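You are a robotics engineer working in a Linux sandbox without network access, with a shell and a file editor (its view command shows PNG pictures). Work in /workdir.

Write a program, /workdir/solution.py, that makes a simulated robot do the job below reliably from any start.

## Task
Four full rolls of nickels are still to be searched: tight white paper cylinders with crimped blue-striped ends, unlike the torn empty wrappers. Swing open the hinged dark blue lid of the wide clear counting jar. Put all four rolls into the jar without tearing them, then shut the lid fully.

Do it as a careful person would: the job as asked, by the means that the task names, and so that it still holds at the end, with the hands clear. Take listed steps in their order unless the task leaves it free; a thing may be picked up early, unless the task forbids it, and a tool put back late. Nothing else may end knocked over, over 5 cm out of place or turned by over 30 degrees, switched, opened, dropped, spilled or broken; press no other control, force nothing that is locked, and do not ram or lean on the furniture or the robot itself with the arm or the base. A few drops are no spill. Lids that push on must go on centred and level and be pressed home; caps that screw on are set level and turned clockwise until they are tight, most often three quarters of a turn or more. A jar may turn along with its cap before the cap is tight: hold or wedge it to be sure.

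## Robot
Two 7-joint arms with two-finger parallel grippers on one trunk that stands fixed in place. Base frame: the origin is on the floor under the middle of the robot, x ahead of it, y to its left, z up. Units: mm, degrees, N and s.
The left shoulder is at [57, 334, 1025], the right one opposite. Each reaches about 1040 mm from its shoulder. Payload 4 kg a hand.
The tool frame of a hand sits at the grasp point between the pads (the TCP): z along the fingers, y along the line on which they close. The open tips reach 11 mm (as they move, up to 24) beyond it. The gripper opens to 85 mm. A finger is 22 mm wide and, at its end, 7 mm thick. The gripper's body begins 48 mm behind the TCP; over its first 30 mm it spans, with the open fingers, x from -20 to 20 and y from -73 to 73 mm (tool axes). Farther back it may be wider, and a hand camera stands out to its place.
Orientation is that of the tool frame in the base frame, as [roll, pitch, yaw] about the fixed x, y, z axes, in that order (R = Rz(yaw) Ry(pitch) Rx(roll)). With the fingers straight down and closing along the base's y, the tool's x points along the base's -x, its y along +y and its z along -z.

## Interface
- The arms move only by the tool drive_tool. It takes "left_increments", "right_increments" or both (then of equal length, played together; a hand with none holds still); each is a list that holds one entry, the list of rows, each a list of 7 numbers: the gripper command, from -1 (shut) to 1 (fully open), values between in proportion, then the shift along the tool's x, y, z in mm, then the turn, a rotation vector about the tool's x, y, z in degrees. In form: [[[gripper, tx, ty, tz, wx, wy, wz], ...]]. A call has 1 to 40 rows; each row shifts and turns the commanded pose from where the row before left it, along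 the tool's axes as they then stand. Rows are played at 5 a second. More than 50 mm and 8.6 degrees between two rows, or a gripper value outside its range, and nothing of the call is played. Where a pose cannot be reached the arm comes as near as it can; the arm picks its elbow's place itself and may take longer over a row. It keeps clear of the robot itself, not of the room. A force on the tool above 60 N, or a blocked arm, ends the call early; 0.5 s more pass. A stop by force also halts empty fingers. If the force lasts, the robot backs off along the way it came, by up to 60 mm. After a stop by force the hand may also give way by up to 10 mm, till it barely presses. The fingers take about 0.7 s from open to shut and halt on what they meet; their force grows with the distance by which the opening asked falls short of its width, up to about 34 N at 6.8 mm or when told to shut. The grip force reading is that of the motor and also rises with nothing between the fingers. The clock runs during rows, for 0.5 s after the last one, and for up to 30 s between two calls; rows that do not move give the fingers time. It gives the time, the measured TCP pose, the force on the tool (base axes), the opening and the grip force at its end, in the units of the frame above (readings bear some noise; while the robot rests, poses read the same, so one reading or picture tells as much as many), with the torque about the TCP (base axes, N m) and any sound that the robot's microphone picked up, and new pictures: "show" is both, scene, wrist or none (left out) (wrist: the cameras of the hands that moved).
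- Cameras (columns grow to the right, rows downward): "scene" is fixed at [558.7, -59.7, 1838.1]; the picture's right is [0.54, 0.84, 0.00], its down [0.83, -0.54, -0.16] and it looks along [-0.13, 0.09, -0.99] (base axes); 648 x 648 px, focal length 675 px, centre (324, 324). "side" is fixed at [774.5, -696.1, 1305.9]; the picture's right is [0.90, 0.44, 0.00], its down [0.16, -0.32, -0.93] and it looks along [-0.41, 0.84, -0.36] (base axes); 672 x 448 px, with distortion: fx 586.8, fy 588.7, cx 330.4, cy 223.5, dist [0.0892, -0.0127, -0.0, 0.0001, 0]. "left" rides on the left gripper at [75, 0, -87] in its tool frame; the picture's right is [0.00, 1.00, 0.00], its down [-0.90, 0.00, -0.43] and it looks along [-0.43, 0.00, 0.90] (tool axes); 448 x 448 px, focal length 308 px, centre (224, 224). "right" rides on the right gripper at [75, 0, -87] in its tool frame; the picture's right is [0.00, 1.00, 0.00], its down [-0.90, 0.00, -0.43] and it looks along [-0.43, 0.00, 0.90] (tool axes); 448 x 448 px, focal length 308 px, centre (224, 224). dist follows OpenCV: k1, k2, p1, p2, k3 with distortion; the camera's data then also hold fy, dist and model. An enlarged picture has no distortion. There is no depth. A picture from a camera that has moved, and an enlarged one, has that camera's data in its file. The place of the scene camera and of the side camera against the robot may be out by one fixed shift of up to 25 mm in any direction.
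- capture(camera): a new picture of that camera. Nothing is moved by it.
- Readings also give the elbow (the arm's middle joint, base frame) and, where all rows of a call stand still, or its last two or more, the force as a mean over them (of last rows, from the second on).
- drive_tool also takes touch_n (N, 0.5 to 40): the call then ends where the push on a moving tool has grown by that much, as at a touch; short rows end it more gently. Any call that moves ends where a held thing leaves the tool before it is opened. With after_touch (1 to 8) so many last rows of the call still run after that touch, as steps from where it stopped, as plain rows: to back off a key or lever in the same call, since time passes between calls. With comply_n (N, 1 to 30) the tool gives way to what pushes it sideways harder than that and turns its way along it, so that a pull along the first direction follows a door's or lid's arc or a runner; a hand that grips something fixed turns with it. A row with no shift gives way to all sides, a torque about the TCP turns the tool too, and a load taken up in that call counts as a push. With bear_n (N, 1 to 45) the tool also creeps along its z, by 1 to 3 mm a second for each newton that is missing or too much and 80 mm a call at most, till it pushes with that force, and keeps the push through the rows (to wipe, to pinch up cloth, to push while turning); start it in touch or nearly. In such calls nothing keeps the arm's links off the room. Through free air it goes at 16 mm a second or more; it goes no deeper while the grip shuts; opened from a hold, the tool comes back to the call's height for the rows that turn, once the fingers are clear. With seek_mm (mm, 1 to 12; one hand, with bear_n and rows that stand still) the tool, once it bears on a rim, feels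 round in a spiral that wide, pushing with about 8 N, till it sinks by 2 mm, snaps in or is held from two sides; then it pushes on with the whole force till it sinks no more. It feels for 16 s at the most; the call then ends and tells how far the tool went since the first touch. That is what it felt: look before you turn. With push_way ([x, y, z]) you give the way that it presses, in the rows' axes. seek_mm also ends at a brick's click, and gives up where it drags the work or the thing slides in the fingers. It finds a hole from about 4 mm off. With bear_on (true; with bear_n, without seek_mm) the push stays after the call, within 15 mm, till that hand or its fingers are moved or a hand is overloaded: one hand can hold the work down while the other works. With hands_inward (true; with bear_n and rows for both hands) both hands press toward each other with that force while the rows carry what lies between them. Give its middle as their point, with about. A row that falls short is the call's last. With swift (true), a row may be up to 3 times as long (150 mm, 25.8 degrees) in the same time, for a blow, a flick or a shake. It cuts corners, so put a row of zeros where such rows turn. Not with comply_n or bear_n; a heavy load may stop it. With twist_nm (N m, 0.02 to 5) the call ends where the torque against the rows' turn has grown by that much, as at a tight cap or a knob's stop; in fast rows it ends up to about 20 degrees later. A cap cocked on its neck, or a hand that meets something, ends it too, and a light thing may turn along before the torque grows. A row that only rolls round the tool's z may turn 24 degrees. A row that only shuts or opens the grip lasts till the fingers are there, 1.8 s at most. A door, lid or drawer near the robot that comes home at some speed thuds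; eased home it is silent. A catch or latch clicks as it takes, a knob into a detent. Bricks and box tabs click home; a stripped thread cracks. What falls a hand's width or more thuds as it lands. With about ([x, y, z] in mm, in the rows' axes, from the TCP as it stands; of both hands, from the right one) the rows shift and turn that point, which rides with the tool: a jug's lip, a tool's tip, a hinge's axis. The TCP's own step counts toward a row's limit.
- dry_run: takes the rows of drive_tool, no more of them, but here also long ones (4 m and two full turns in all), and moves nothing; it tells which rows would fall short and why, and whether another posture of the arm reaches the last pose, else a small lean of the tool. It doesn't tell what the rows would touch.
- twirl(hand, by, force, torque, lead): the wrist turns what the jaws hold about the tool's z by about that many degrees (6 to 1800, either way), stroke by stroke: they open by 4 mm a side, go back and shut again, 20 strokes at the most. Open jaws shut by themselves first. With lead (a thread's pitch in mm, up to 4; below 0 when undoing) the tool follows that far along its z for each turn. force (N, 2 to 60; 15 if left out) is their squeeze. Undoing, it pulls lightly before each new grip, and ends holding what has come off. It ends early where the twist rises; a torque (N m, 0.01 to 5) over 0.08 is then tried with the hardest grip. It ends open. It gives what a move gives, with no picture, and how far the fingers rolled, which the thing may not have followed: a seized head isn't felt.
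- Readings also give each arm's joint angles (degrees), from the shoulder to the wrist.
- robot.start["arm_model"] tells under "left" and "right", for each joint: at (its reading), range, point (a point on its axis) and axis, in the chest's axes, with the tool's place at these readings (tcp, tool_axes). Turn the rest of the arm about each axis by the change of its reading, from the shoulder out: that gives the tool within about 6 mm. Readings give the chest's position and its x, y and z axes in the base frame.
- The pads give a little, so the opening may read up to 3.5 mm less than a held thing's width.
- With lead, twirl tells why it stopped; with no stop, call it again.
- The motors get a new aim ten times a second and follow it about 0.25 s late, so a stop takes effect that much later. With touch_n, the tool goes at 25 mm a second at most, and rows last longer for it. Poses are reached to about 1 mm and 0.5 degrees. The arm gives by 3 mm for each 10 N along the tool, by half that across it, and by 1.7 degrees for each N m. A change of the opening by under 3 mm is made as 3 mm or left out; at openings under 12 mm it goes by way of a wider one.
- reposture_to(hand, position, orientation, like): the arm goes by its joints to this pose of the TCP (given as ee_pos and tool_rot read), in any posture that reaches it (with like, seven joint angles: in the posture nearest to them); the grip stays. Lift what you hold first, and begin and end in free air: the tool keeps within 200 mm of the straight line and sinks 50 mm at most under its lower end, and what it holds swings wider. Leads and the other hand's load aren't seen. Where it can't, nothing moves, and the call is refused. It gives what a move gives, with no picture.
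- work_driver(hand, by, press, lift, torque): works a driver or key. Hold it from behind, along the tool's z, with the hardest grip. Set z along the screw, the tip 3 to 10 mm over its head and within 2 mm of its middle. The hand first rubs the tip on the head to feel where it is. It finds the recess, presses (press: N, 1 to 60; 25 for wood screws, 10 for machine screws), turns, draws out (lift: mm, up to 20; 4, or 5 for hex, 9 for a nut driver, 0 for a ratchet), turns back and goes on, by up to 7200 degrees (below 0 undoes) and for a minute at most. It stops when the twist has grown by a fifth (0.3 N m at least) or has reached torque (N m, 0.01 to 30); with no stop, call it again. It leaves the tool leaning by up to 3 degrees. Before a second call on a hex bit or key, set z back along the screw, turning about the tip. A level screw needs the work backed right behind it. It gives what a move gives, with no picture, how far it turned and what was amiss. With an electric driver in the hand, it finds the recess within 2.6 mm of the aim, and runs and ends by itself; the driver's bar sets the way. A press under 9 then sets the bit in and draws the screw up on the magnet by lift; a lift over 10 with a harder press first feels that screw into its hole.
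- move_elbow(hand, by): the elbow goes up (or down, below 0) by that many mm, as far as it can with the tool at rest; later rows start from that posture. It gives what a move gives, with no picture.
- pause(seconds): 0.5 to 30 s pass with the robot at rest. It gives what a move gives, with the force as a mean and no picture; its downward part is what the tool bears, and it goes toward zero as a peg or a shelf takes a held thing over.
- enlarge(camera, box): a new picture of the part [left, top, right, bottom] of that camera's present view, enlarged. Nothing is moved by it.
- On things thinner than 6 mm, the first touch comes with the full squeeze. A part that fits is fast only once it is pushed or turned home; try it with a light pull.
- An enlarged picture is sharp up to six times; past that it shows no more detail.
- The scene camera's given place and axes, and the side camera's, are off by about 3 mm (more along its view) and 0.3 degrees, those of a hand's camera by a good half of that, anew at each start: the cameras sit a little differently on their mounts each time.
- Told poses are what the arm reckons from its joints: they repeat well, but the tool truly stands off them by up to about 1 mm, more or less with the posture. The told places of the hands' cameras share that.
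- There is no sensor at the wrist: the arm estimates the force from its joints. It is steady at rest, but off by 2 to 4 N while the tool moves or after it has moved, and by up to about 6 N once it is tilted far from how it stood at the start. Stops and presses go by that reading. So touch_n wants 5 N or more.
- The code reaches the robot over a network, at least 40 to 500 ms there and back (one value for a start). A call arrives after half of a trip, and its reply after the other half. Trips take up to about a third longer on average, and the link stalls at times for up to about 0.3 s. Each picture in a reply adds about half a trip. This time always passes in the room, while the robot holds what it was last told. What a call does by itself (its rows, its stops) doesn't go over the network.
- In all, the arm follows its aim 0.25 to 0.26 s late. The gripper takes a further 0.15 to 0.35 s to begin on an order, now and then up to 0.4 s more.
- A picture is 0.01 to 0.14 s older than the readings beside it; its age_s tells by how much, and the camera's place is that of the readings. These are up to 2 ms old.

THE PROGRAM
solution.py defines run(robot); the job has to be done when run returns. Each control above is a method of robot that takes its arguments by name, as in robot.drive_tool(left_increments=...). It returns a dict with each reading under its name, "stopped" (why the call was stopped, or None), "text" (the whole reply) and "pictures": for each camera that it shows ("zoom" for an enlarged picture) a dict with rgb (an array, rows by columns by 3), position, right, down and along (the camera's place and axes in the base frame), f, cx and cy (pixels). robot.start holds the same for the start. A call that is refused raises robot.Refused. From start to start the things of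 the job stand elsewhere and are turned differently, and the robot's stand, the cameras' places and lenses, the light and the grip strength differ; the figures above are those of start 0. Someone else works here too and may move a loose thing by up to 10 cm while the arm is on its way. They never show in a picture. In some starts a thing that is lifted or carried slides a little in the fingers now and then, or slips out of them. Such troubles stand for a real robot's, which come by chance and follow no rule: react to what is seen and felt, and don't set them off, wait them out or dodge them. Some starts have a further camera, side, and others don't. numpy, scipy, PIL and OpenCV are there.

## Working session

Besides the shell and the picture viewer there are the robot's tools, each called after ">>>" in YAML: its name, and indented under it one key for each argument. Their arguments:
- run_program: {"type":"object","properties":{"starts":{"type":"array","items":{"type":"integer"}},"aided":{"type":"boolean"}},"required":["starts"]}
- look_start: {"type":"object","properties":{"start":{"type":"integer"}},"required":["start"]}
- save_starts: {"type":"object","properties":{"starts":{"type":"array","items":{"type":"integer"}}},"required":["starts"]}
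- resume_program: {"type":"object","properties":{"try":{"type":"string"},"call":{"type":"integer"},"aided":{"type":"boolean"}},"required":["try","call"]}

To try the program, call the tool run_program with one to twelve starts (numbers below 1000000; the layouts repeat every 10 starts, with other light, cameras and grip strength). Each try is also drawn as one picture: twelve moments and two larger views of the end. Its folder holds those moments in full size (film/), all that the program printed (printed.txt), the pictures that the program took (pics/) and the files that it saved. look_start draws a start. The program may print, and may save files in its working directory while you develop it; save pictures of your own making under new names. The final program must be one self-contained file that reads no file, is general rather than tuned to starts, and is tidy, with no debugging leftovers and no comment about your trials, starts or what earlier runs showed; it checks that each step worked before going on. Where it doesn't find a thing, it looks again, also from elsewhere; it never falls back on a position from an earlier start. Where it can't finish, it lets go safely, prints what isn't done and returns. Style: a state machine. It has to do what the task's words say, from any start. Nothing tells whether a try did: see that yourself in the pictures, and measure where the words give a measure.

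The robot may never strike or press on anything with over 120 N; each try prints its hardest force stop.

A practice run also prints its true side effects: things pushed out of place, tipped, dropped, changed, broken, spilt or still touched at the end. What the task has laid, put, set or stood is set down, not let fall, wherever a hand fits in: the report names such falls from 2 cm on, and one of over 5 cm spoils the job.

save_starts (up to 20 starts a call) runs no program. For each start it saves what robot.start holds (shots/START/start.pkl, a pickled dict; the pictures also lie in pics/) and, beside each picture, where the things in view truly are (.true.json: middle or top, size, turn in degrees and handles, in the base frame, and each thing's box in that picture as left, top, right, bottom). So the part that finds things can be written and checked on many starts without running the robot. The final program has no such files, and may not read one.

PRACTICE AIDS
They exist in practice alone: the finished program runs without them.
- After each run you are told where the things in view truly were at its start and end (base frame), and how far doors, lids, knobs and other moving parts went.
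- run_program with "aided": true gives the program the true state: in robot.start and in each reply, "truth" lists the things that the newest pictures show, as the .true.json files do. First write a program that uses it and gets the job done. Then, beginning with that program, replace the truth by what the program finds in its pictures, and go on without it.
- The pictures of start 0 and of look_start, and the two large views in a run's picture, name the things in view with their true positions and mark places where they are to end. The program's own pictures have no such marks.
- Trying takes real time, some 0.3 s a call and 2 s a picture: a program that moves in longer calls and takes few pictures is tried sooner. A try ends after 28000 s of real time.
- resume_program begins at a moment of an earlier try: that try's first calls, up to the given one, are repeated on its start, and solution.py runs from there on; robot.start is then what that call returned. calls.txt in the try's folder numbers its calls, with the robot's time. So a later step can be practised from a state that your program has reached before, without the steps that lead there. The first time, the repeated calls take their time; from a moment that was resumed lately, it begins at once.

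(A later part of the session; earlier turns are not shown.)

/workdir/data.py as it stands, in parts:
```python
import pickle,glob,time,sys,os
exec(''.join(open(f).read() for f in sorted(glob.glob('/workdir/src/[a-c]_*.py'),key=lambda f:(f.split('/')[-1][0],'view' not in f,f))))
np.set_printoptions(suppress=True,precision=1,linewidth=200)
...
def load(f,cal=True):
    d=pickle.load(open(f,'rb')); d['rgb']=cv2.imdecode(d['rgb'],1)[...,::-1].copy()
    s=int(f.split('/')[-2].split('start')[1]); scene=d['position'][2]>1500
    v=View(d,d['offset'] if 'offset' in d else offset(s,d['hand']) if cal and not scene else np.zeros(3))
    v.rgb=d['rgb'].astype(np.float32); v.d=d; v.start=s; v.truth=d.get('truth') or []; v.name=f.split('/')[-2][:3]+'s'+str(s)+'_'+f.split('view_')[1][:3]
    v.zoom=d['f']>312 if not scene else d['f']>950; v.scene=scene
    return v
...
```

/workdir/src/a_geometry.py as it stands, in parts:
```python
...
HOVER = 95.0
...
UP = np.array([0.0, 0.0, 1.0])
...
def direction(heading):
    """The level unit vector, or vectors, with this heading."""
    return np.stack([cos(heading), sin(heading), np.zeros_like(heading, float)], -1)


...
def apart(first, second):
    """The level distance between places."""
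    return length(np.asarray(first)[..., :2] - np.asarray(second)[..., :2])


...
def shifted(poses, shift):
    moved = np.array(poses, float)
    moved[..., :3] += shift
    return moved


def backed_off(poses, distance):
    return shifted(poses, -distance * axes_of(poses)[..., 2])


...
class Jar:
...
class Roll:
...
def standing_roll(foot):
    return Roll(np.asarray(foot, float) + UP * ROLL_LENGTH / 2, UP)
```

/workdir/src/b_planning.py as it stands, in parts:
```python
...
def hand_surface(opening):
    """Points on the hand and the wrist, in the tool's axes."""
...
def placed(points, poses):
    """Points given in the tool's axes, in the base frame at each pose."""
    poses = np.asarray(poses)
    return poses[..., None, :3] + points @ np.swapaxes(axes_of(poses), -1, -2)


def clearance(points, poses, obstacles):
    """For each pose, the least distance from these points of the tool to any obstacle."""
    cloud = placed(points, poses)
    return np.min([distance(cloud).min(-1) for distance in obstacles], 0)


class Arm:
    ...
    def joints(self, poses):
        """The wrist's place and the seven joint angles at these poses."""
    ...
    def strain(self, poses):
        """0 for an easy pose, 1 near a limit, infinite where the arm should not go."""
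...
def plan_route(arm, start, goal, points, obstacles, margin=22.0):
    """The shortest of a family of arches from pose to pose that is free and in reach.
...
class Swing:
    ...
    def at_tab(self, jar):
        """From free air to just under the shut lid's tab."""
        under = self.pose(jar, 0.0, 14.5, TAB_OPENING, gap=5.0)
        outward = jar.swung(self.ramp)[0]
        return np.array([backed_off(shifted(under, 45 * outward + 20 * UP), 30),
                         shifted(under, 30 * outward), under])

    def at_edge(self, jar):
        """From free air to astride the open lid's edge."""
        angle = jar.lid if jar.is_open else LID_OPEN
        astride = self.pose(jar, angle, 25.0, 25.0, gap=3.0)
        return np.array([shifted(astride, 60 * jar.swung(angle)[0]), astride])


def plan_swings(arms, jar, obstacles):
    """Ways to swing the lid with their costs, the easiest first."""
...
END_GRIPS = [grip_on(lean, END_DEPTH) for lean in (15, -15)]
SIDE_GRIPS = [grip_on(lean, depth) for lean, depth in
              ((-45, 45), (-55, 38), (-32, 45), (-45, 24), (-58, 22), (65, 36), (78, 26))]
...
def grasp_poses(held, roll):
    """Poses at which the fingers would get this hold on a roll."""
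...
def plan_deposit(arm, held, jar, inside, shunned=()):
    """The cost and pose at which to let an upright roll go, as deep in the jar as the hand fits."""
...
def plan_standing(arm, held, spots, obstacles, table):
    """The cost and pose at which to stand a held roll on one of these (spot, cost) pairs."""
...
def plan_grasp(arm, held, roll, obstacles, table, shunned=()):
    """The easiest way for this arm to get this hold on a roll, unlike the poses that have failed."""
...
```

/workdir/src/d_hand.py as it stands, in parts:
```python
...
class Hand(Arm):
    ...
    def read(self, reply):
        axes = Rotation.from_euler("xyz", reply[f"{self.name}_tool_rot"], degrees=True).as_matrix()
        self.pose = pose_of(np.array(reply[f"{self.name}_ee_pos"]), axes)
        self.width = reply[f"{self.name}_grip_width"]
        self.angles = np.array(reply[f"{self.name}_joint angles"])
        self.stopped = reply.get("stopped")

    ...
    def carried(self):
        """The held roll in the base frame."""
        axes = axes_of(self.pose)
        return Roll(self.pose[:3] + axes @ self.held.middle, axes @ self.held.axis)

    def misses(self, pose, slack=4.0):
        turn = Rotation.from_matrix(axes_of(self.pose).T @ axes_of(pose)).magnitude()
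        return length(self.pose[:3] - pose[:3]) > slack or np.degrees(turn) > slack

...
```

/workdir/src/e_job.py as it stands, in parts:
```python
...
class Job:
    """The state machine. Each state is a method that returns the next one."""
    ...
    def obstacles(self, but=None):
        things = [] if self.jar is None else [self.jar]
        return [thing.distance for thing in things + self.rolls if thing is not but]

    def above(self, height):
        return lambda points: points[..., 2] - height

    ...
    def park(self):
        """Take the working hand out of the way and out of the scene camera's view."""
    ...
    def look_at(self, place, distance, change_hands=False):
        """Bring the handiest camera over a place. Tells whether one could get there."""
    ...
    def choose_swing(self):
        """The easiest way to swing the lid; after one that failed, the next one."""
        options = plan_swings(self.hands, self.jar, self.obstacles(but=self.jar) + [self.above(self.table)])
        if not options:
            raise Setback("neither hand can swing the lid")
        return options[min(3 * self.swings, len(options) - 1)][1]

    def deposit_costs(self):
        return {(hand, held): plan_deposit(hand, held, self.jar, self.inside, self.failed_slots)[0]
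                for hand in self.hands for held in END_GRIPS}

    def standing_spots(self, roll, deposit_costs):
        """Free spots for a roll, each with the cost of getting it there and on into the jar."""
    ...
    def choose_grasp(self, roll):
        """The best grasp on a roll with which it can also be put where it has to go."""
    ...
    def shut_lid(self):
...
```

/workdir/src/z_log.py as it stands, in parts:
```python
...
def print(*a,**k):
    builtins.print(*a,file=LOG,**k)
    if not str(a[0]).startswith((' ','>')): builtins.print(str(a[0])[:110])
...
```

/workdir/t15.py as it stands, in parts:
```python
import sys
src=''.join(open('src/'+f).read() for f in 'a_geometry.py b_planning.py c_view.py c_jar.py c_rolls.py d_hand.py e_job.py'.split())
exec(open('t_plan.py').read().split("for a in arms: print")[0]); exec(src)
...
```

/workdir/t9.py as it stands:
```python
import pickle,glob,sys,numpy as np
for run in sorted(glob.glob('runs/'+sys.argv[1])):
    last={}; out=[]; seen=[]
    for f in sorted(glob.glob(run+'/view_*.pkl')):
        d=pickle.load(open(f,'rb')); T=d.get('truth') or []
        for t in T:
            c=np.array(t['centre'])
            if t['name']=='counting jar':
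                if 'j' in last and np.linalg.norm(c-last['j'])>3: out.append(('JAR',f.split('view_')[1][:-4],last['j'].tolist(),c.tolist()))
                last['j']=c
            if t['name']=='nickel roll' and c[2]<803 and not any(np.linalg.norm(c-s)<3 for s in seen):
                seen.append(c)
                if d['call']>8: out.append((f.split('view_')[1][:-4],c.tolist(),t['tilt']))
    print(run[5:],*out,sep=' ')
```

View /workdir/runs/026_start62/film.png

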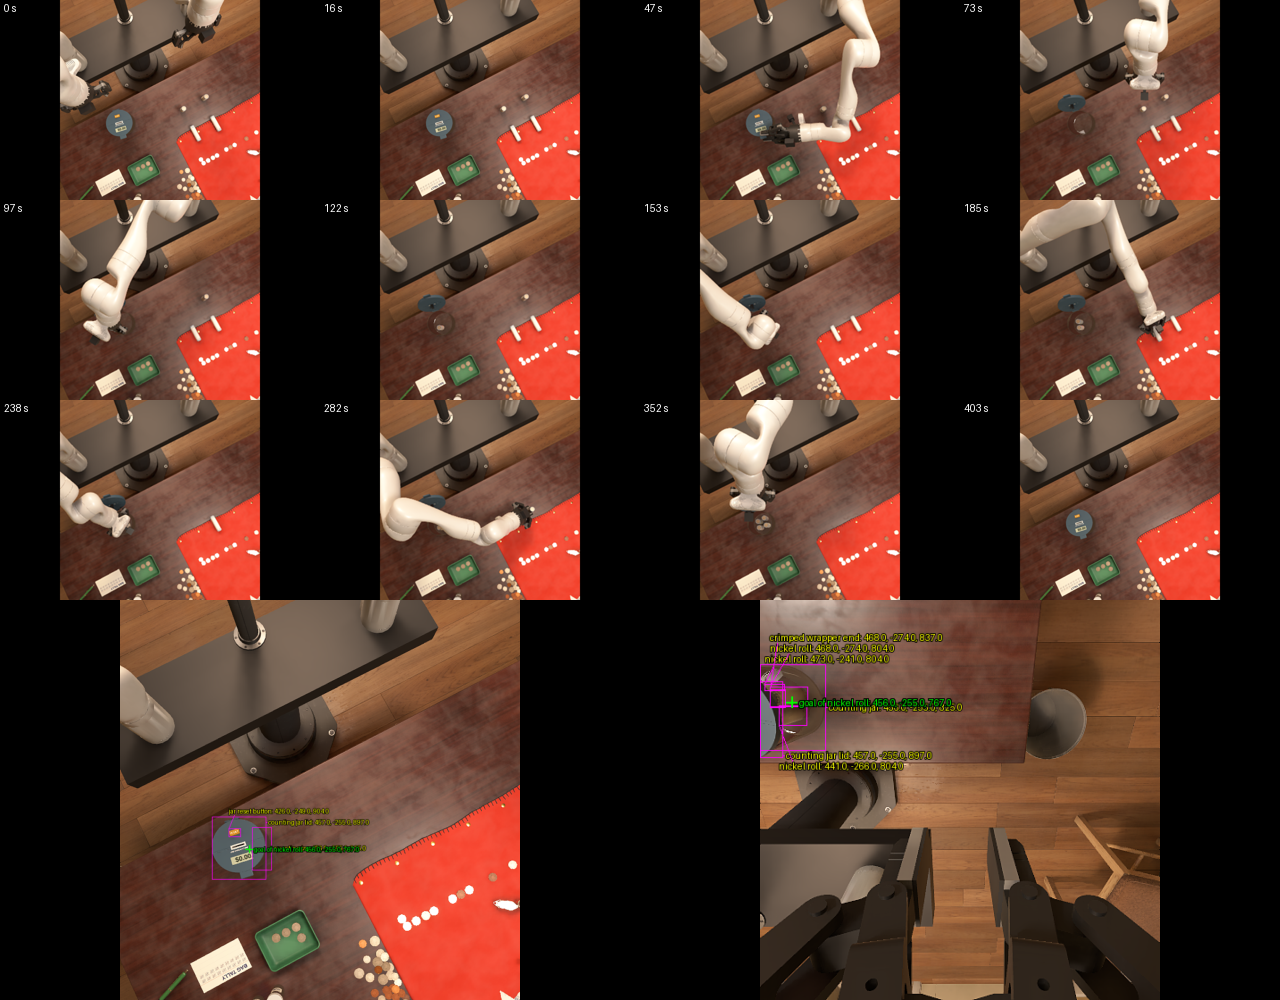

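```bash
cd /workdir; python t9.py '026*' | head -60; ls runs/026_start62/*shut_lid*; python - <<'EOF'
import pickle,cv2,glob,numpy as np
ims=[]
for f in sorted(glob.glob('runs/026_start62/view_*shut_lid.pkl'))+sorted(glob.glob('runs/026_start52/view_*shut_lid.pkl'))[:1]:
    p=pickle.load(open(f,'rb')); ims.append(cv2.imdecode(p['rgb'],1)); print(f,p['pose'].round())
cv2.imwrite('v/a.png',np.hstack(ims))
EOF
```

```text
026_start30 ('110_inspect_roll', [648.0, 56.0, 800.0], 0) ('155_inspect_roll', [652.0, 193.0, 800.0], 0)
026_start46 ('114_inspect_roll', [600.0, 14.0, 800.0], 0) ('181_inspect_roll', [599.0, 53.0, 800.0], 0)
026_start50 ('111_inspect_roll', [650.0, 53.0, 800.0], 0) ('159_inspect_roll', [650.0, 154.0, 800.0], 0)
026_start51 ('109_inspect_roll', [603.0, -58.0, 800.0], 0) ('152_inspect_roll', [603.0, 61.0, 800.0], 0)
026_start52 ('115_inspect_roll', [596.0, 4.0, 800.0], 0) ('182_inspect_roll', [596.0, 144.0, 800.0], 0)
026_start53 ('111_inspect_roll', [527.0, 111.0, 800.0], 0) ('159_inspect_roll', [548.0, 112.0, 800.0], 0)
026_start54 ('106_inspect_roll', [591.0, -33.0, 800.0], 0) ('195_inspect_roll', [592.0, 88.0, 800.0], 0)
026_start55 ('108_inspect_roll', [630.0, -15.0, 800.0], 0) ('154_inspect_roll', [649.0, 107.0, 800.0], 0)
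026_start57 ('117_inspect_roll', [645.0, 52.0, 800.0], 0) ('165_inspect_roll', [645.0, 112.0, 800.0], 0)
026_start58 ('111_inspect_roll', [598.0, -1.0, 800.0], 0) ('157_inspect_roll', [597.0, 122.0, 800.0], 0)
026_start59 ('110_inspect_roll', [606.0, 122.0, 800.0], 0) ('155_inspect_roll', [605.0, 162.0, 800.0], 0)
026_start62 ('107_inspect_roll', [594.0, 3.0, 800.0], 0) ('150_inspect_roll', [594.0, 145.0, 800.0], 0)
runs/026_start62/view_178_shut_lid.pkl
runs/026_start62/view_184_shut_lid.pkl
runs/026_start62/view_178_shut_lid.pkl [ 339. -213. 1060.   15.   73.   79.]
runs/026_start62/view_184_shut_lid.pkl [ 341. -212. 1060.   15.   74.   79.]
runs/026_start52/view_211_shut_lid.pkl [ 341. -211. 1061.   16.   73.   78.]
```

View /workdir/v/a.png

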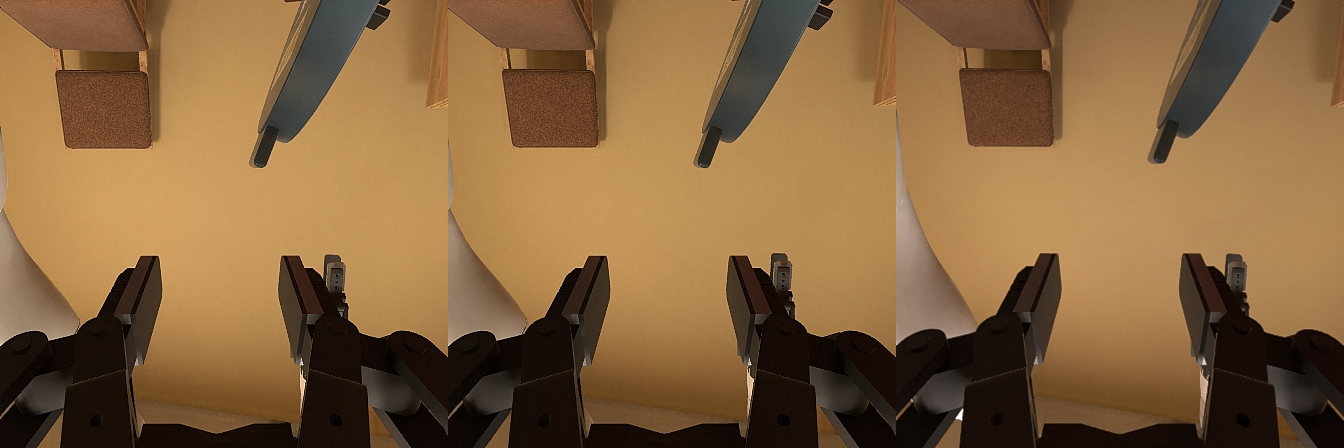

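```bash
cd /workdir; cat > t16.py <<'EOF'
"""offline: whole plan chain on random layouts with the model's reach"""
import sys,pickle,glob,time,importlib.util,subprocess
import numpy as np
src=''.join(open('/workdir/src/'+f).read() for f in 'a_geometry.py b_planning.py c_view.py c_jar.py c_rolls.py d_hand.py e_job.py'.split())
import types
M=types.ModuleType('M'); sys.modules['M']=M; exec(compile(src,'M','exec'),M.__dict__)
from M import *
np.set_printoptions(suppress=True,precision=0)
seed=int(sys.argv[1]); rng=np.random.default_rng(seed)
starts=[pickle.load(open(f,'rb')) for f in sorted(glob.glob('shots/*/start.pkl'))[:10]]
class R: pass
for it in range(int(sys.argv[2])):
    r=R(); r.start=starts[it%10]; job=Job(r); job.table=760.
    bx=rng.choice([480,530,580]); by=rng.choice([-20,30,80])
    rolls=[standing_roll([bx,by,760]),standing_roll([bx,by+120,760]),Roll(np.array([bx+130,by+1,773.]),direction(0.)),Roll(np.array([bx+135,by+111,773.]),direction(0.))]
    while True:
        foot=np.array([bx+rng.uniform(-150,20),by+rng.uniform(-300,-50),760.])
        if foot[0]>395 and apart(foot,rolls[0].middle)>105: break
    jar=Jar(foot,rng.uniform(0,360),0.); job.jar=jar; job.rolls=rolls
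    job.spots=[np.array([bx+62.,by+d,760.]) for d in range(-40,130,20)]
    for h in job.hands: h.pose=h.rest.copy(); h.opening=h.width=50.
    out=[]; t0=time.time()
    def route(hand,pose):
        if hand is not job.hand:
            if job.hand.misses(job.hand.rest): route(job.hand,job.hand.rest)
            job.hand=hand
        floor=min(placed(hand.surface,[hand.pose,pose])[...,2].min()-25,810)
        rt=plan_route(hand,hand.pose,pose,hand.surface,job.obstacles()+[job.above(floor)])
        if rt is None: out.append('NOROUTE')
        hand.pose=pose
    job.travel=lambda h,p,o=None: route(h,p)
    try:
        assert job.look_at(jar.rim,320.); job.park=lambda: route(job.hand,job.hand.rest); job.park()
        o=plan_swings(job.hands,jar,job.obstacles(but=jar)+[job.above(760)]); out.append('swing %s %.1f n%d'%(o[0][1].arm.name[0],o[0][0],len(o)))
        sw=o[0][1]; route(sw.arm,sw.at_tab(jar)[0]); job.jar=jar=replace(jar,lid=110.); sw.arm.pose=sw.at_edge(jar)[0]
        while job.rolls:
            assert job.look_at(jar.rim,320.)
            roll=min(job.rolls,key=lambda r:(not r.stands,apart(r.middle,jar.foot)))
            assert job.look_at(roll.top,290.)
            g=job.choose_grasp(roll); h=g.arm; route(h,backed_off(g.pose,HOVER)); h.pose=shifted(g.pose,25*UP); h.held=g.held; job.rolls.remove(roll)
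            if roll.stands: job.spots.append(np.r_[roll.middle[:2],760.])
            c,p=plan_deposit(h,h.held,jar,job.inside) if g.held in END_GRIPS else (0,None)
            if p is None:
                spots=job.standing_spots(h.carried(),job.deposit_costs())
                c,p=plan_standing(h,h.held,[(s,min(c,50.)) for s,c in spots],job.obstacles(),760.)
                route(h,shifted(p,40*UP)); h.pose=p; job.rolls.append(standing_roll(np.r_[h.carried().middle[:2],760.])); h.held=None; h.pose=backed_off(p,HOVER); out.append('s%.0f/%.0f'%(g.cost,c))
                assert len(out)<16
            else:
                route(h,shifted(p,130*UP)); h.pose=p; m=h.carried().middle; job.inside.append(standing_roll(np.r_[m[:2],764.])); h.held=None; h.pose=shifted(p,70*UP); out.append('%s%.0f/%.0f^%.0f'%(h.name[0],g.cost,c,m[2]-803.5))
        assert job.look_at(jar.rim,320.)
        sw=job.choose_swing(); route(sw.arm,sw.at_edge(jar)[0]); job.jar=jar=replace(jar,lid=0.); sw.arm.pose=sw.at_tab(jar)[0]
        assert job.look_at(jar.rim,320.); job.park()
    except Exception as e: out.append('FAIL %r'%e)
    print(bx,by,foot[:2],round(jar.heading),*out,'%.0fs'%(time.time()-t0),flush=True)
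EOF
(OMP_NUM_THREADS=1 timeout 560 python t16.py 1 60 > /tmp/p1.txt 2>&1 &) ; OMP_NUM_THREADS=1 timeout 560 python t16.py 2 60 > /tmp/p2.txt 2>&1; sleep 3; cat /tmp/p1.txt /tmp/p2.txt
```

```text
530 30 [ 542. -234.] 342 swing r 0.9 n76 r0/3^18 r0/3^18 s1/3 r0/3^18 s0/4 r0/3^20 9s
480 -20 [ 402. -113.] 147 swing r 0.7 n30 r0/2^18 r0/2^18 s1/3 l1/2^18 s1/3 r0/3^18 9s
530 30 [ 471. -188.] 284 swing r 0.0 n32 r0/2^18 r0/3^18 s1/3 r0/3^18 s0/3 r0/3^18 9s
480 -20 [ 407. -286.] 145 swing r 1.1 n22 r0/3^18 r0/3^18 s1/5 r0/4^18 s0/5 r0/5^20 10s
580 -20 [ 475. -132.] 101 swing r 0.1 n22 r0/3^18 r0/3^18 s1/3 r0/3^18 s0/4 r0/3^18 10s
530 30 [ 503. -135.] 100 swing r 0.1 n31 r0/3^18 r0/3^18 s1/3 r0/3^18 s0/4 r0/3^18 9s
580 -20 [ 595. -191.] 42 swing l 0.9 n64 r1/2^18 r0/2^18 s1/3 r0/2^18 s0/3 r0/3^18 9s
530 30 [ 512. -117.] 330 swing r 0.6 n65 r0/2^18 r0/2^18 s1/3 r0/2^18 s0/3 r0/2^18 9s
530 -20 [ 470. -205.] 22 swing l 1.4 n10 l0/3^18 l0/3^18 s0/3 r1/3^18 s0/4 r0/3^18 8s
530 30 [ 525. -122.] 94 swing r 0.1 n33 r0/2^18 r0/3^18 s1/3 r0/3^18 s0/3 r0/3^18 9s
530 80 [467. -92.] 271 swing r 0.0 n80 NOROUTE r0/2^18 r0/2^18 s1/3 r0/3^18 s0/3 l1/2^18 13s
480 -20 [ 469. -149.] 283 swing r 0.0 n36 s0/3 r0/2^18 r0/3^18 FAIL Setback('neither hand can take the roll to the jar') 6s
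580 -20 [ 566. -272.] 29 swing l 0.8 n60 r1/2^18 r0/2^18 s1/3 r0/2^18 s0/3 r0/2^18 9s
480 80 [ 410. -151.] 3 swing l 0.5 n145 l0/2^18 l0/2^18 s1/3 r0/2^18 s0/3 r0/3^18 9s
580 30 [ 478. -216.] 230 swing r 0.5 n36 r0/3^18 r0/3^18 s1/4 r0/4^18 s0/5 r0/5^20 10s
580 80 [ 594. -182.] 174 swing r 0.9 n18 r0/3^18 r0/3^18 s0/4 r0/3^18 s0/4 r0/3^20 10s
530 80 [452. -73.] 9 swing l 0.4 n131 l0/3^18 l0/3^18 s1/3 r0/3^18 s0/3 r1/3^20 9s
530 80 [531. -55.] 88 swing r 0.6 n63 r0/2^18 r0/2^18 s1/3 r0/2^18 s0/3 r0/3^18 9s
580 80 [466. -12.] 23 swing l 0.4 n104 l0/3^18 l0/3^18 s1/3 r0/3^18 s0/3 l1/3^18 8s
580 80 [ 458. -126.] 114 swing r 0.1 n24 r0/3^18 r0/3^18 s0/3 r0/3^18 s0/4 r1/3^18 8s
480 80 [ 402. -194.] 228 swing l 0.2 n56 l0/2^18 l0/3^18 s1/3 r0/3^18 s0/4 r0/3^18 9s
580 30 [ 553. -107.] 155 swing r 1.0 n10 r0/3^18 r0/3^18 s0/4 r0/3^18 s0/5 r0/4^20 9s
580 80 [537. -17.] 123 swing r 0.1 n24 r0/2^18 r0/3^18 s0/3 r0/3^18 s0/3 l1/3^18 8s
580 30 [463. -21.] 88 swing l 0.5 n73 l0/2^18 l0/2^18 s1/3 l0/3^18 s1/3 r0/2^18 8s
480 -20 [ 460. -146.] 46 swing l 0.1 n46 l0/2^18 l0/2^18 s1/3 r1/2^18 s0/3 r0/3^18 9s
480 30 [ 402. -104.] 164 swing r 1.5 n16 r0/2^18 r0/2^18 s0/3 r0/3^18 s0/3 l1/2^18 8s
480 30 [473. -88.] 131 swing r 0.0 n10 r0/2^18 r0/3^18 s1/3 r0/3^18 s0/3 r0/3^18 8s
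480 30 [ 459. -121.] 330 swing r 0.3 n79 r0/2^18 r0/2^18 s1/3 r0/2^18 s0/3 r0/3^18 8s
580 80 [ 515. -201.] 176 swing r 1.1 n46 r0/2^18 r0/3^18 s0/3 r0/3^18 s0/4 r0/3^18 9s
530 -20 [ 403. -193.] 283 swing r 0.0 n36 r0/2^18 r0/3^18 s1/3 r0/3^18 s0/3 r0/3^18 7s
580 -20 [ 561. -189.] 54 swing l 0.3 n88 r1/3^18 r0/3^18 s1/3 r0/3^18 s0/4 r0/3^18 8s
480 80 [ 398. -146.] 305 swing r 0.1 n32 r0/3^18 r0/3^18 s0/3 r0/3^18 s0/4 r0/3^20 8s
580 -20 [ 555. -273.] 141 swing r 0.2 n12 r0/3^18 r0/3^18 s1/4 r0/3^18 s0/5 r0/5^18 8s
580 -20 [ 573. -222.] 351 swing r 1.3 n36 r0/3^18 r0/3^18 s1/3 r0/3^18 s0/4 r0/3^18 7s
480 30 [ 448. -140.] 111 swing r 0.2 n24 r0/3^18 r0/3^18 s1/3 r0/3^18 s0/3 r0/3^18 8s
480 30 [ 490. -220.] 356 swing l 1.0 n96 l0/2^18 r1/3^18 s1/3 r0/2^18 s0/3 r0/3^18 8s
580 80 [491. -60.] 137 swing r 0.0 n10 r0/2^18 r0/2^18 s0/3 r0/3^18 s0/3 l1/3^18 9s
530 30 [ 466. -266.] 178 swing r 1.0 n47 r0/2^18 r0/3^18 s1/3 r0/3^18 s0/3 r0/3^18 8s
530 80 [429. -33.] 159 swing r 0.7 n34 r0/3^18 r0/3^18 s0/3 l1/3^18 s1/4 r0/4^18 8s
580 -20 [ 584. -316.] 109 swing r 0.0 n35 r0/3^18 r0/3^18 s1/3 r0/3^18 s0/4 r0/3^18 8s
530 80 [425.  -8.] 218 swing l 0.2 n34 l1/3^18 l0/3^18 s3/4 l0/3^18 s1/3 r0/3^18 11s
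480 80 [ 437. -129.] 274 swing r 0.0 n60 r0/2^18 r0/3^18 s0/3 l1/3^18 s1/3 r0/3^18 9s
530 -20 [ 456. -227.] 172 swing l 1.5 n50 l0/3^18 r1/3^18 s1/4 r0/4^18 s0/4 r0/4^20 9s
580 -20 [ 468. -179.] 140 swing r 0.5 n10 r0/3^18 r0/3^18 s1/4 r0/3^18 s0/4 r0/4^18 8s
580 80 [555. -70.] 104 swing r 0.1 n25 r0/2^18 r0/2^18 s0/3 r0/3^18 s0/3 l1/2^18 7s
530 80 [ 423. -201.] 347 swing l 0.9 n120 l0/2^18 l0/2^18 s1/3 r0/2^18 s0/3 r0/3^18 8s
530 30 [ 512. -138.] 220 swing l 0.1 n25 l0/3^18 l0/3^18 s1/4 r1/3^18 s0/4 r0/3^18 8s
530 -20 [ 412. -151.] 205 swing r 0.9 n40 r0/3^18 r0/3^18 s1/4 r0/3^18 s0/4 r0/3^18 8s
530 -20 [ 542. -281.] 184 swing r 0.9 n56 r0/2^18 r0/3^18 s1/3 r0/3^18 s0/3 r0/3^18 8s
580 -20 [ 552. -251.] 48 swing r 0.8 n96 r0/2^18 r0/3^18 s1/3 r0/3^18 s0/3 r0/3^18 8s
480 -20 [ 421. -207.] 345 swing l 0.9 n112 l0/2^18 l0/2^18 s0/3 l0/3^18 s1/3 r0/2^18 8s
480 80 [465. -52.] 304 swing r 0.1 n36 r1/3^18 r0/3^18 s2/4 r0/3^18 s0/4 r0/3^18 9s
530 80 [ 441. -197.] 216 swing l 0.1 n42 l0/3^18 l0/3^20 s1/3 r0/3^18 s0/4 r0/3^18 8s
480 -20 [ 441. -168.] 12 swing l 1.0 n105 l0/2^18 l0/3^18 s1/3 l0/3^18 s1/3 r0/2^18 8s
480 30 [ 446. -231.] 139 swing r 0.5 n22 r0/3^18 r0/3^18 s0/4 r0/3^18 s0/4 r0/4^20 8s
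480 -20 [ 400. -204.] 318 swing r 0.5 n42 r0/2^18 r0/2^18 s1/3 r0/3^18 s0/3 r0/3^18 8s
480 -20 [ 494. -132.] 122 swing r 0.0 n12 r0/2^18 r0/2^18 s1/4 r0/3^18 s0/3 r0/3^18 8s
580 -20 [ 496. -235.] 315 swing r 0.3 n71 r0/2^18 r0/2^18 s1/3 r0/3^18 s0/3 r0/2^18 8s
530 30 [ 486. -241.] 41 swing l 0.1 n88 r1/3^18 r0/3^18 s0/3 r0/3^18 s0/4 r0/3^18 8s
580 30 [ 446. -112.] 222 swing l 0.5 n42 l0/2^18 l0/2^18 s1/3 l0/3^18 s1/3 r0/3^18 10s
580 -20 [ 481. -116.] 33 swing l 0.1 n46 l0/2^18 l0/3^18 s1/3 l0/3^18 s1/4 r0/3^18 9s
530 30 [ 504. -223.] 20 swing l 1.1 n15 l0/3^18 r1/3^18 s1/3 r0/3^18 s0/4 r0/3^20 9s
530 -20 [ 492. -179.] 54 swing l 0.1 n88 l0/3^18 l0/3^20 s0/3 r1/3^18 s0/3 r0/3^18 10s
580 30 [ 544. -164.] 228 swing l 0.1 n28 l0/3^18 l0/3^18 s1/3 r1/3^18 s0/4 r0/3^18 10s
580 80 [ 546. -122.] 67 swing l 0.1 n92 l0/3^18 l0/3^18 s1/3 r1/3^18 s0/4 r0/3^18 10s
480 30 [ 462. -190.] 333 swing r 0.9 n65 r0/2^18 r0/2^18 s0/3 r0/3^18 s0/3 r0/3^18 9s
480 30 [ 448. -243.] 38 swing l 0.1 n72 l0/3^18 l0/3^18 s1/3 r1/3^18 s0/3 r0/3^18 9s
580 -20 [ 580. -150.] 306 swing r 0.1 n40 r2/3^18 r0/3^18 s5/4 r0/3^18 s0/4 r0/3^18 11s
530 30 [ 449. -141.] 214 swing r 0.6 n38 r0/3^18 r0/3^18 s0/3 r0/3^18 s0/3 r0/3^18 11s
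530 80 [454.   3.] 221 swing l 0.0 n8 s0/3 l0/3^18 l0/3^18 FAIL Setback('neither hand can take the roll to the jar') 7s
480 80 [415. -47.] 122 swing r 0.3 n8 r0/2^18 r0/2^18 s0/3 r0/3^18 s0/3 r0/3^18 8s
580 30 [ 467. -245.] 14 swing l 1.0 n16 l0/3^18 r1/2^18 s1/3 r0/2^18 s0/3 r0/3^18 8s
530 80 [ 522. -124.] 351 swing r 0.8 n112 r0/3^18 r0/3^18 s0/3 r0/3^18 s0/4 r0/3^18 8s
580 30 [ 560. -168.] 71 swing r 0.4 n74 r0/3^18 r0/3^18 s1/3 r0/3^18 s0/4 r0/3^18 9s
580 -20 [ 461. -169.] 41 swing l 0.1 n42 l0/3^18 r1/3^18 s1/3 r0/3^18 s0/4 r0/3^18 9s
480 -20 [ 472. -295.] 162 swing r 1.3 n46 r0/2^18 r0/2^18 s1/3 r0/3^18 s0/4 r0/3^18 9s
530 30 [ 485. -144.] 337 swing r 0.7 n66 r0/3^18 r0/3^18 s0/3 r0/3^18 s0/4 r0/3^18 9s
580 80 [528. -66.] 182 swing r 1.2 n24 r0/2^18 r0/2^18 s0/3 r0/3^18 s0/3 l1/2^18 9s
530 80 [419. -48.] 200 swing l 1.0 n24 l0/3^18 l0/3^18 s2/3 r0/3^18 s0/4 r0/3^18 9s
480 -20 [ 463. -317.] 107 swing r 0.0 n36 r0/2^18 r0/3^18 s1/3 r0/3^18 s0/3 r0/3^18 9s
530 -20 [ 521. -292.] 21 swing l 0.9 n48 r1/3^18 r0/3^18 s1/3 r0/3^18 s0/4 r0/3^18 8s
530 80 [ 456. -140.] 18 swing l 1.1 n77 l0/2^18 l0/2^18 s1/3 r0/3^18 s0/3 r0/3^18 8s
580 30 [ 492. -139.] 2 swing l 0.6 n128 l0/2^18 l0/3^18 s1/3 l0/3^18 s1/3 r0/3^18 8s
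580 -20 [ 466. -210.] 109 swing r 0.0 n27 r0/3^18 r0/3^18 s1/3 r0/3^18 s0/4 r0/3^20 8s
480 30 [ 494. -255.] 75 swing r 0.1 n48 r0/2^18 r0/2^18 s0/3 r0/3^18 s0/3 r0/3^18 8s
580 30 [ 561. -254.] 67 swing r 0.6 n68 r0/3^18 r0/3^18 s0/3 r0/3^18 s0/4 r0/3^20 9s
480 30 [ 434. -248.] 92 swing r 0.1 n24 r0/2^18 r0/3^18 s1/3 r0/3^18 s0/3 r0/3^18 8s
480 30 [ 396. -158.] 290 swing r 0.0 n32 r0/3^18 r0/3^18 s0/3 r0/3^18 s0/4 r0/3^20 8s
580 80 [523. -22.] 146 swing r 0.3 n10 r0/3^18 r0/3^18 s0/3 r0/3^18 s0/3 l1/3^18 9s
580 80 [437.   1.] 201 swing l 0.7 n36 l0/3^18 l0/3^18 s1/4 l0/3^18 s1/3 r0/3^18 10s
480 80 [ 444. -169.] 93 swing r 0.1 n22 r0/2^18 r0/2^18 s0/3 r0/3^18 s0/3 r0/3^18 7s
480 30 [ 469. -241.] 348 swing l 1.0 n120 l0/3^18 r1/3^18 s0/3 r0/3^18 s0/3 r0/3^18 8s
480 80 [430. -63.] 249 swing l 0.3 n36 l0/3^18 l0/3^18 s2/4 l0/3^18 s1/4 r0/3^18 11s
480 80 [396. -78.] 346 swing r 0.5 n114 r0/2^18 r0/2^18 s0/3 r0/3^18 s0/3 r0/3^18 8s
580 80 [ 476. -155.] 152 swing r 0.7 n18 r0/2^18 r0/3^18 s0/3 r0/3^18 s0/4 l1/4^18 8s
530 -20 [ 406. -191.] 244 swing r 0.2 n50 r0/2^18 r0/2^18 s1/3 l1/3^18 s1/3 l1/3^18 10s
480 30 [485. -86.] 318 swing r 0.1 n39 r3/2^18 r0/3^18 s5/3 r0/2^18 s0/3 r0/3^18 9s
580 -20 [ 463. -304.] 299 swing r 0.1 n40 r0/2^18 r0/2^18 s1/3 r0/3^18 s0/3 r0/3^18 8s
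530 80 [426. -41.] 85 swing l 0.2 n37 l0/2^18 l0/2^18 s1/3 r0/3^18 s0/3 r0/3^18 8s
530 -20 [ 507. -309.] 252 swing r 0.0 n48 r0/3^18 r0/3^18 s1/3 r0/3^18 s0/4 r0/3^18 9s
530 -20 [ 421. -203.] 128 swing r 0.5 n16 r0/3^18 r0/3^18 s1/3 r0/3^18 s0/4 r0/4^18 8s
580 -20 [ 511. -275.] 288 swing r 0.1 n40 r0/2^18 r0/2^18 s1/3 r0/2^18 s0/3 r0/3^18 8s
530 30 [428. -27.] 124 swing r 0.3 n24 r0/3^18 r0/3^18 s1/3 r0/3^18 s0/4 r0/3^20 8s
480 80 [ 455. -154.] 4 swing l 0.6 n125 l0/2^18 l0/2^18 s1/3 r0/3^18 s0/3 r0/3^18 8s
480 80 [ 493. -177.] 55 swing l 0.1 n88 l0/3^18 l0/3^20 s1/3 r0/3^18 s0/3 r0/3^18 8s
530 30 [ 422. -120.] 157 swing l 1.0 n32 l0/3^18 l0/3^18 s1/3 l0/3^18 s1/3 r0/3^18 8s
530 -20 [ 441. -298.] 54 swing r 0.4 n67 r0/3^18 r0/3^18 s1/4 r0/3^20 s0/4 r0/3^18 8s
530 -20 [ 486. -197.] 88 swing r 0.1 n29 r0/2^18 r0/2^18 s1/3 r0/3^18 s0/3 r0/3^18 8s
530 30 [ 452. -105.] 336 swing r 0.5 n100 r0/3^18 r0/3^18 s0/3 r0/3^18 s0/4 r0/3^20 8s
480 30 [ 440. -215.] 338 swing r 1.2 n96 r0/3^18 r0/3^18 s0/3 r0/3^18 s0/4 r0/3^18 7s
530 30 [ 407. -206.] 57 swing l 0.1 n70 l0/2^18 l0/3^18 s1/3 l0/3^18 s1/3 r0/2^18 8s
530 -20 [ 432. -114.] 165 swing r 1.3 n23 r0/2^18 r0/2^18 s1/3 r0/3^18 s0/3 l1/2^18 7s
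580 -20 [ 501. -253.] 264 swing r 0.0 n40 r0/3^18 r0/3^18 s1/4 r0/3^18 s0/4 r0/3^20 8s
530 -20 [ 429. -239.] 65 swing r 0.5 n51 r0/3^18 r0/3^18 s1/4 r0/3^20 s0/4 r0/3^18 8s
580 80 [ 461. -145.] 20 swing l 0.8 n51 l0/3^18 l0/3^18 s1/3 r0/3^18 s0/4 r0/3^18 8s
580 80 [492. -56.] 78 swing l 0.4 n65 l0/3^18 l0/3^18 s1/3 r0/3^18 s0/3 l1/3^18 8s
530 -20 [ 435. -125.] 301 swing r 0.1 n28 r0/2^18 r0/2^18 s1/3 r0/3^18 s0/3 r0/3^18 7s
530 30 [ 524. -257.] 188 swing r 0.8 n50 r0/3^18 r0/3^18 s0/3 r0/3^18 s0/4 r0/3^18 9s
530 -20 [ 455. -265.] 322 swing r 0.6 n67 r0/3^18 r0/3^18 s1/3 r0/3^18 s0/4 r0/3^18 8s
480 -20 [ 491. -293.] 155 swing r 0.7 n17 r0/3^18 r0/3^18 s1/4 r0/3^20 s0/4 r0/4^20 8s
```

```bash
cd /workdir; cat > t17.py <<'EOF'
exec(open('t16.py').read().split("seed=int")[0])
starts=[pickle.load(open(f,'rb')) for f in sorted(glob.glob('shots/*/start.pkl'))[:10]]
class R: pass
for bx,by,foot,hd in ((480,-20,[469,-149],283),(530,80,[454,3],221)):
    r=R(); r.start=starts[0]; job=Job(r); job.table=760.
    rolls=[Roll(np.array([bx+130,by+1,773.]),direction(0.)),Roll(np.array([bx+135,by+111,773.]),direction(0.))]
    jar=Jar(np.r_[foot,760.],hd,110.); job.jar=jar; job.rolls=rolls
    job.spots=[np.array([bx+62.,by+d,760.]) for d in range(-40,130,20)]+[np.array([bx,by+120,760.])]
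    for h in job.hands: h.pose=h.rest.copy(); h.opening=h.width=50.
    dc=job.deposit_costs(); print(list(dc.values()))
    for roll in rolls:
        obst=job.obstacles(but=roll)
        spots=job.standing_spots(roll,dc); print([(s,round(c,1)) for s,c in spots])
        for h in job.hands:
            for i,held in enumerate(SIDE_GRIPS):
                g=plan_grasp(h,held,roll,obst,760.)
                P=grasp_poses(held,roll)
                path=np.stack([backed_off(P,d) for d in (0,20,40,65,HOVER)],1)
                print(h.name,i,round(g.cost,1),'stand',round(plan_standing(h,held,spots,obst,760.)[0],1),'strain',h.strain(path).max(1).round(1).tolist(),'clear',clearance(hand_surface(35),path,obst).min(1))
EOF
python t17.py
```

```text
[np.float64(2.3537381534290915), np.float64(2.5051206879191135), np.float64(2.3478165383126863), np.float64(2.7655201168509813)]
[(array([542.,  40., 760.]), np.float64(2.8)), (array([542., -20., 760.]), np.float64(2.9)), (array([480., 100., 760.]), np.float64(3.2))]
right 0 inf stand 2.8 strain [inf, 0.5] clear [55. -6.]
right 1 inf stand 3.1 strain [inf, 0.5] clear [58. -6.]
right 2 inf stand 2.8 strain [inf, inf] clear [50. -4.]
right 3 inf stand 2.8 strain [inf, 0.6] clear [57. -5.]
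right 4 inf stand 2.9 strain [inf, 0.6] clear [61. -6.]
right 5 inf stand 2.9 strain [inf, 0.4] clear [62. -5.]
right 6 inf stand 3.6 strain [inf, 0.1] clear [66. -6.]
left 0 inf stand 2.8 strain [inf, 0.3] clear [55. -6.]
left 1 inf stand 3.1 strain [inf, 0.4] clear [58. -6.]
left 2 inf stand 2.8 strain [inf, 1.3] clear [50. -4.]
left 3 inf stand 2.8 strain [inf, 0.3] clear [57. -5.]
left 4 inf stand 2.9 strain [inf, 0.4] clear [61. -6.]
left 5 inf stand 3.0 strain [inf, 0.2] clear [62. -5.]
left 6 inf stand 3.7 strain [inf, 0.1] clear [66. -6.]
[(array([542., 100., 760.]), np.float64(2.7)), (array([542.,  40., 760.]), np.float64(2.8)), (array([480., 100., 760.]), np.float64(3.0))]
right 0 0.1 stand 2.7 strain [inf, 0.1] clear [55. 55.]
right 1 0.1 stand 3.0 strain [inf, 0.1] clear [59. 58.]
right 2 0.8 stand 2.7 strain [inf, 0.5] clear [52. 50.]
right 3 0.1 stand 2.7 strain [inf, 0.0] clear [61. 57.]
right 4 0.1 stand 2.7 strain [inf, 0.1] clear [63. 61.]
right 5 0.3 stand 2.8 strain [inf, 0.0] clear [62. 62.]
right 6 0.3 stand 3.1 strain [inf, 0.0] clear [66. 66.]
left 0 1.3 stand 2.7 strain [inf, 1.3] clear [55. 55.]
left 1 0.8 stand 3.0 strain [inf, 0.8] clear [59. 58.]
left 2 inf stand 2.7 strain [inf, inf] clear [52. 50.]
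left 3 1.4 stand 2.7 strain [inf, 1.4] clear [61. 57.]
left 4 0.9 stand 2.7 strain [inf, 0.9] clear [63. 61.]
left 5 1.1 stand 3.0 strain [inf, 0.8] clear [62. 62.]
left 6 0.6 stand 3.6 strain [0.7, 0.3] clear [66. 66.]
[np.float64(2.6706767920722356), np.float64(2.585374013797873), np.float64(2.5723432075199026), np.float64(2.586190743716633)]
[(array([592.,  80., 760.]), np.float64(3.0)), (array([592., 140., 760.]), np.float64(3.1)), (array([530., 200., 760.]), np.float64(3.5))]
right 0 inf stand 3.0 strain [inf, 0.1] clear [55. -5.]
right 1 inf stand 3.3 strain [inf, 0.1] clear [58. -6.]
right 2 inf stand 3.1 strain [inf, 0.4] clear [ 50. -15.]
right 3 inf stand 3.1 strain [inf, 0.1] clear [57. -6.]
right 4 inf stand 3.0 strain [inf, 0.1] clear [61. -6.]
right 5 inf stand 3.0 strain [inf, 0.0] clear [62. -6.]
right 6 inf stand 3.4 strain [inf, 0.1] clear [66. -5.]
left 0 inf stand 3.0 strain [inf, 1.0] clear [55. -5.]
left 1 inf stand 3.3 strain [inf, 0.9] clear [58. -6.]
left 2 inf stand 3.0 strain [inf, inf] clear [ 50. -15.]
left 3 inf stand 3.0 strain [inf, 1.1] clear [57. -6.]
left 4 inf stand 3.0 strain [inf, 0.9] clear [61. -6.]
left 5 inf stand 3.3 strain [inf, 0.5] clear [62. -6.]
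left 6 inf stand 4.0 strain [inf, 0.4] clear [66. -5.]
[(array([592., 200., 760.]), np.float64(3.0)), (array([592., 140., 760.]), np.float64(3.1)), (array([530., 200., 760.]), np.float64(3.3))]
right 0 0.0 stand 3.0 strain [inf, 0.0] clear [55. 41.]
right 1 0.0 stand 3.2 strain [inf, 0.0] clear [59. 42.]
right 2 0.3 stand 3.0 strain [inf, 0.0] clear [52. 41.]
right 3 0.0 stand 3.0 strain [inf, 0.0] clear [61. 41.]
right 4 0.0 stand 3.0 strain [inf, 0.0] clear [63. 43.]
right 5 0.4 stand 3.0 strain [inf, 0.1] clear [62. 41.]
right 6 inf stand 3.3 strain [inf, inf] clear [66. 52.]
left 0 inf stand 3.0 strain [inf, inf] clear [55. 41.]
left 1 inf stand 3.2 strain [inf, inf] clear [59. 42.]
left 2 inf stand 3.0 strain [inf, inf] clear [52. 41.]
left 3 inf stand 3.0 strain [inf, inf] clear [61. 41.]
left 4 inf stand 3.0 strain [inf, inf] clear [63. 43.]
left 5 inf stand 3.3 strain [inf, inf] clear [62. 41.]
left 6 1.1 stand 3.9 strain [inf, 0.8] clear [66. 52.]
```

```bash
cd /workdir; cat > t18.py <<'EOF'
exec(open('t16.py').read().split("seed=int")[0])
starts=[pickle.load(open(f,'rb')) for f in sorted(glob.glob('shots/*/start.pkl'))[:10]]
class R: pass
for bx,by,foot,hd in ((530,80,[467,-92],271),(530,80,[467,-92],268),(530,80,[467,-92],274)):
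    r=R(); r.start=starts[0]; job=Job(r); job.table=760.
    rolls=[standing_roll([bx,by,760]),standing_roll([bx,by+120,760]),Roll(np.array([bx+130,by+1,773.]),direction(0.)),Roll(np.array([bx+135,by+111,773.]),direction(0.))]
    jar=Jar(np.r_[foot,760.],hd,0.); job.jar=jar; job.rolls=rolls
    for h in job.hands: h.pose=h.rest.copy(); h.opening=h.width=50.
    o=plan_swings(job.hands,jar,job.obstacles(but=jar)+[job.above(760)])
    for c,sw in o[:7]:
        hand=sw.arm; pose=sw.at_tab(jar)[0]
        floor=min(placed(hand.surface,[hand.pose,pose])[...,2].min()-25,810)
        t0=time.time(); rt=plan_route(hand,hand.pose,pose,hand.surface,job.obstacles()+[job.above(floor)])
        print(round(c,2),hand.name,sw.ramp,sw.last,sw.skew,sw.last_skew,sw.side,pose,hand.joints(pose)[1],rt is not None,round(time.time()-t0,1))
EOF
python t18.py
```

```text
0.0 right 35 90 0 0 -1 [ 469. -222.  976.    1.  -55.    1.] [-19.  32.   0. 105. -52.  77.  49.] True 0.1
0.13 right 40 90 0 0 -1 [ 469. -217.  981.    1.  -50.    1.] [-17.  29.   0. 104. -49.  74.  44.] True 0.1
0.35 right 35 105 0 0 -1 [ 469. -222.  976.    1.  -55.    1.] [-19.  32.   0. 105. -52.  77.  49.] True 0.1
0.48 right 40 105 0 0 -1 [ 469. -217.  981.    1.  -50.    1.] [-17.  29.   0. 104. -49.  74.  44.] True 0.1
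0.51 right 45 90 0 0 -1 [ 469. -211.  985.    1.  -45.    1.] [-14.  26.   0. 104. -46.  72.  38.] True 0.1
0.55 right 35 90 25 0 -1 [ 483. -221.  975.   30.  -50.   14.] [-12.  47.   0.  76. -40. 101.  35.] True 0.1
0.65 right 40 90 25 0 -1 [ 483. -216.  980.   29.  -46.   13.] [-10.  45.   0.  76. -38. 100.  31.] True 0.1
0.0 right 35 90 0 0 -1 [ 462. -222.  976.   -2.  -55.   -2.] [-20.  30.   0. 108. -54.  75.  49.] True 0.1
0.13 right 40 90 0 0 -1 [ 463. -217.  981.   -2.  -50.   -2.] [-17.  27.   0. 108. -51.  72.  44.] True 0.1
0.51 right 45 90 0 0 -1 [ 463. -211.  985.   -2.  -45.   -2.] [-14.  24.   0. 107. -48.  70.  38.] True 0.1
0.52 right 35 90 25 0 -1 [ 477. -222.  975.   27.  -52.   11.] [-13.  45.   0.  81. -41.  98.  35.] True 0.1
0.56 right 35 105 0 0 -1 [ 462. -222.  976.   -2.  -55.   -2.] [-20.  30.   0. 108. -54.  75.  49.] True 0.1
0.64 right 40 90 25 0 -1 [ 477. -216.  980.   27.  -47.   10.] [-11.  43.   0.  80. -39.  97.  31.] True 0.1
0.69 right 40 105 0 0 -1 [ 463. -217.  981.   -2.  -50.   -2.] [-17.  27.   0. 108. -51.  72.  44.] True 0.1
0.0 right 35 90 0 0 -1 [ 476. -222.  976.    4.  -55.    4.] [-18.  34.   0. 101. -50.  80.  48.] True 0.1
0.13 right 40 90 0 0 -1 [ 476. -217.  981.    3.  -50.    4.] [-16.  30.   0. 101. -48.  77.  44.] True 0.1
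0.21 right 35 105 0 0 -1 [ 476. -222.  976.    4.  -55.    4.] [-18.  34.   0. 101. -50.  80.  48.] True 0.1
0.34 right 40 105 0 0 -1 [ 476. -217.  981.    3.  -50.    4.] [-16.  30.   0. 101. -48.  77.  44.] True 0.1
0.51 right 45 90 0 0 -1 [ 475. -211.  985.    3.  -45.    4.] [-13.  28.   0. 101. -45.  74.  38.] True 0.1
0.58 right 35 90 -25 -25 -1 [ 462. -222.  975.  -25.  -53.   -9.] [-24.  23.   0. 128. -75.  62.  74.] True 0.1
0.58 right 35 105 -25 -25 -1 [ 462. -222.  975.  -25.  -53.   -9.] [-24.  23.   0. 128. -75.  62.  74.] True 0.1
```

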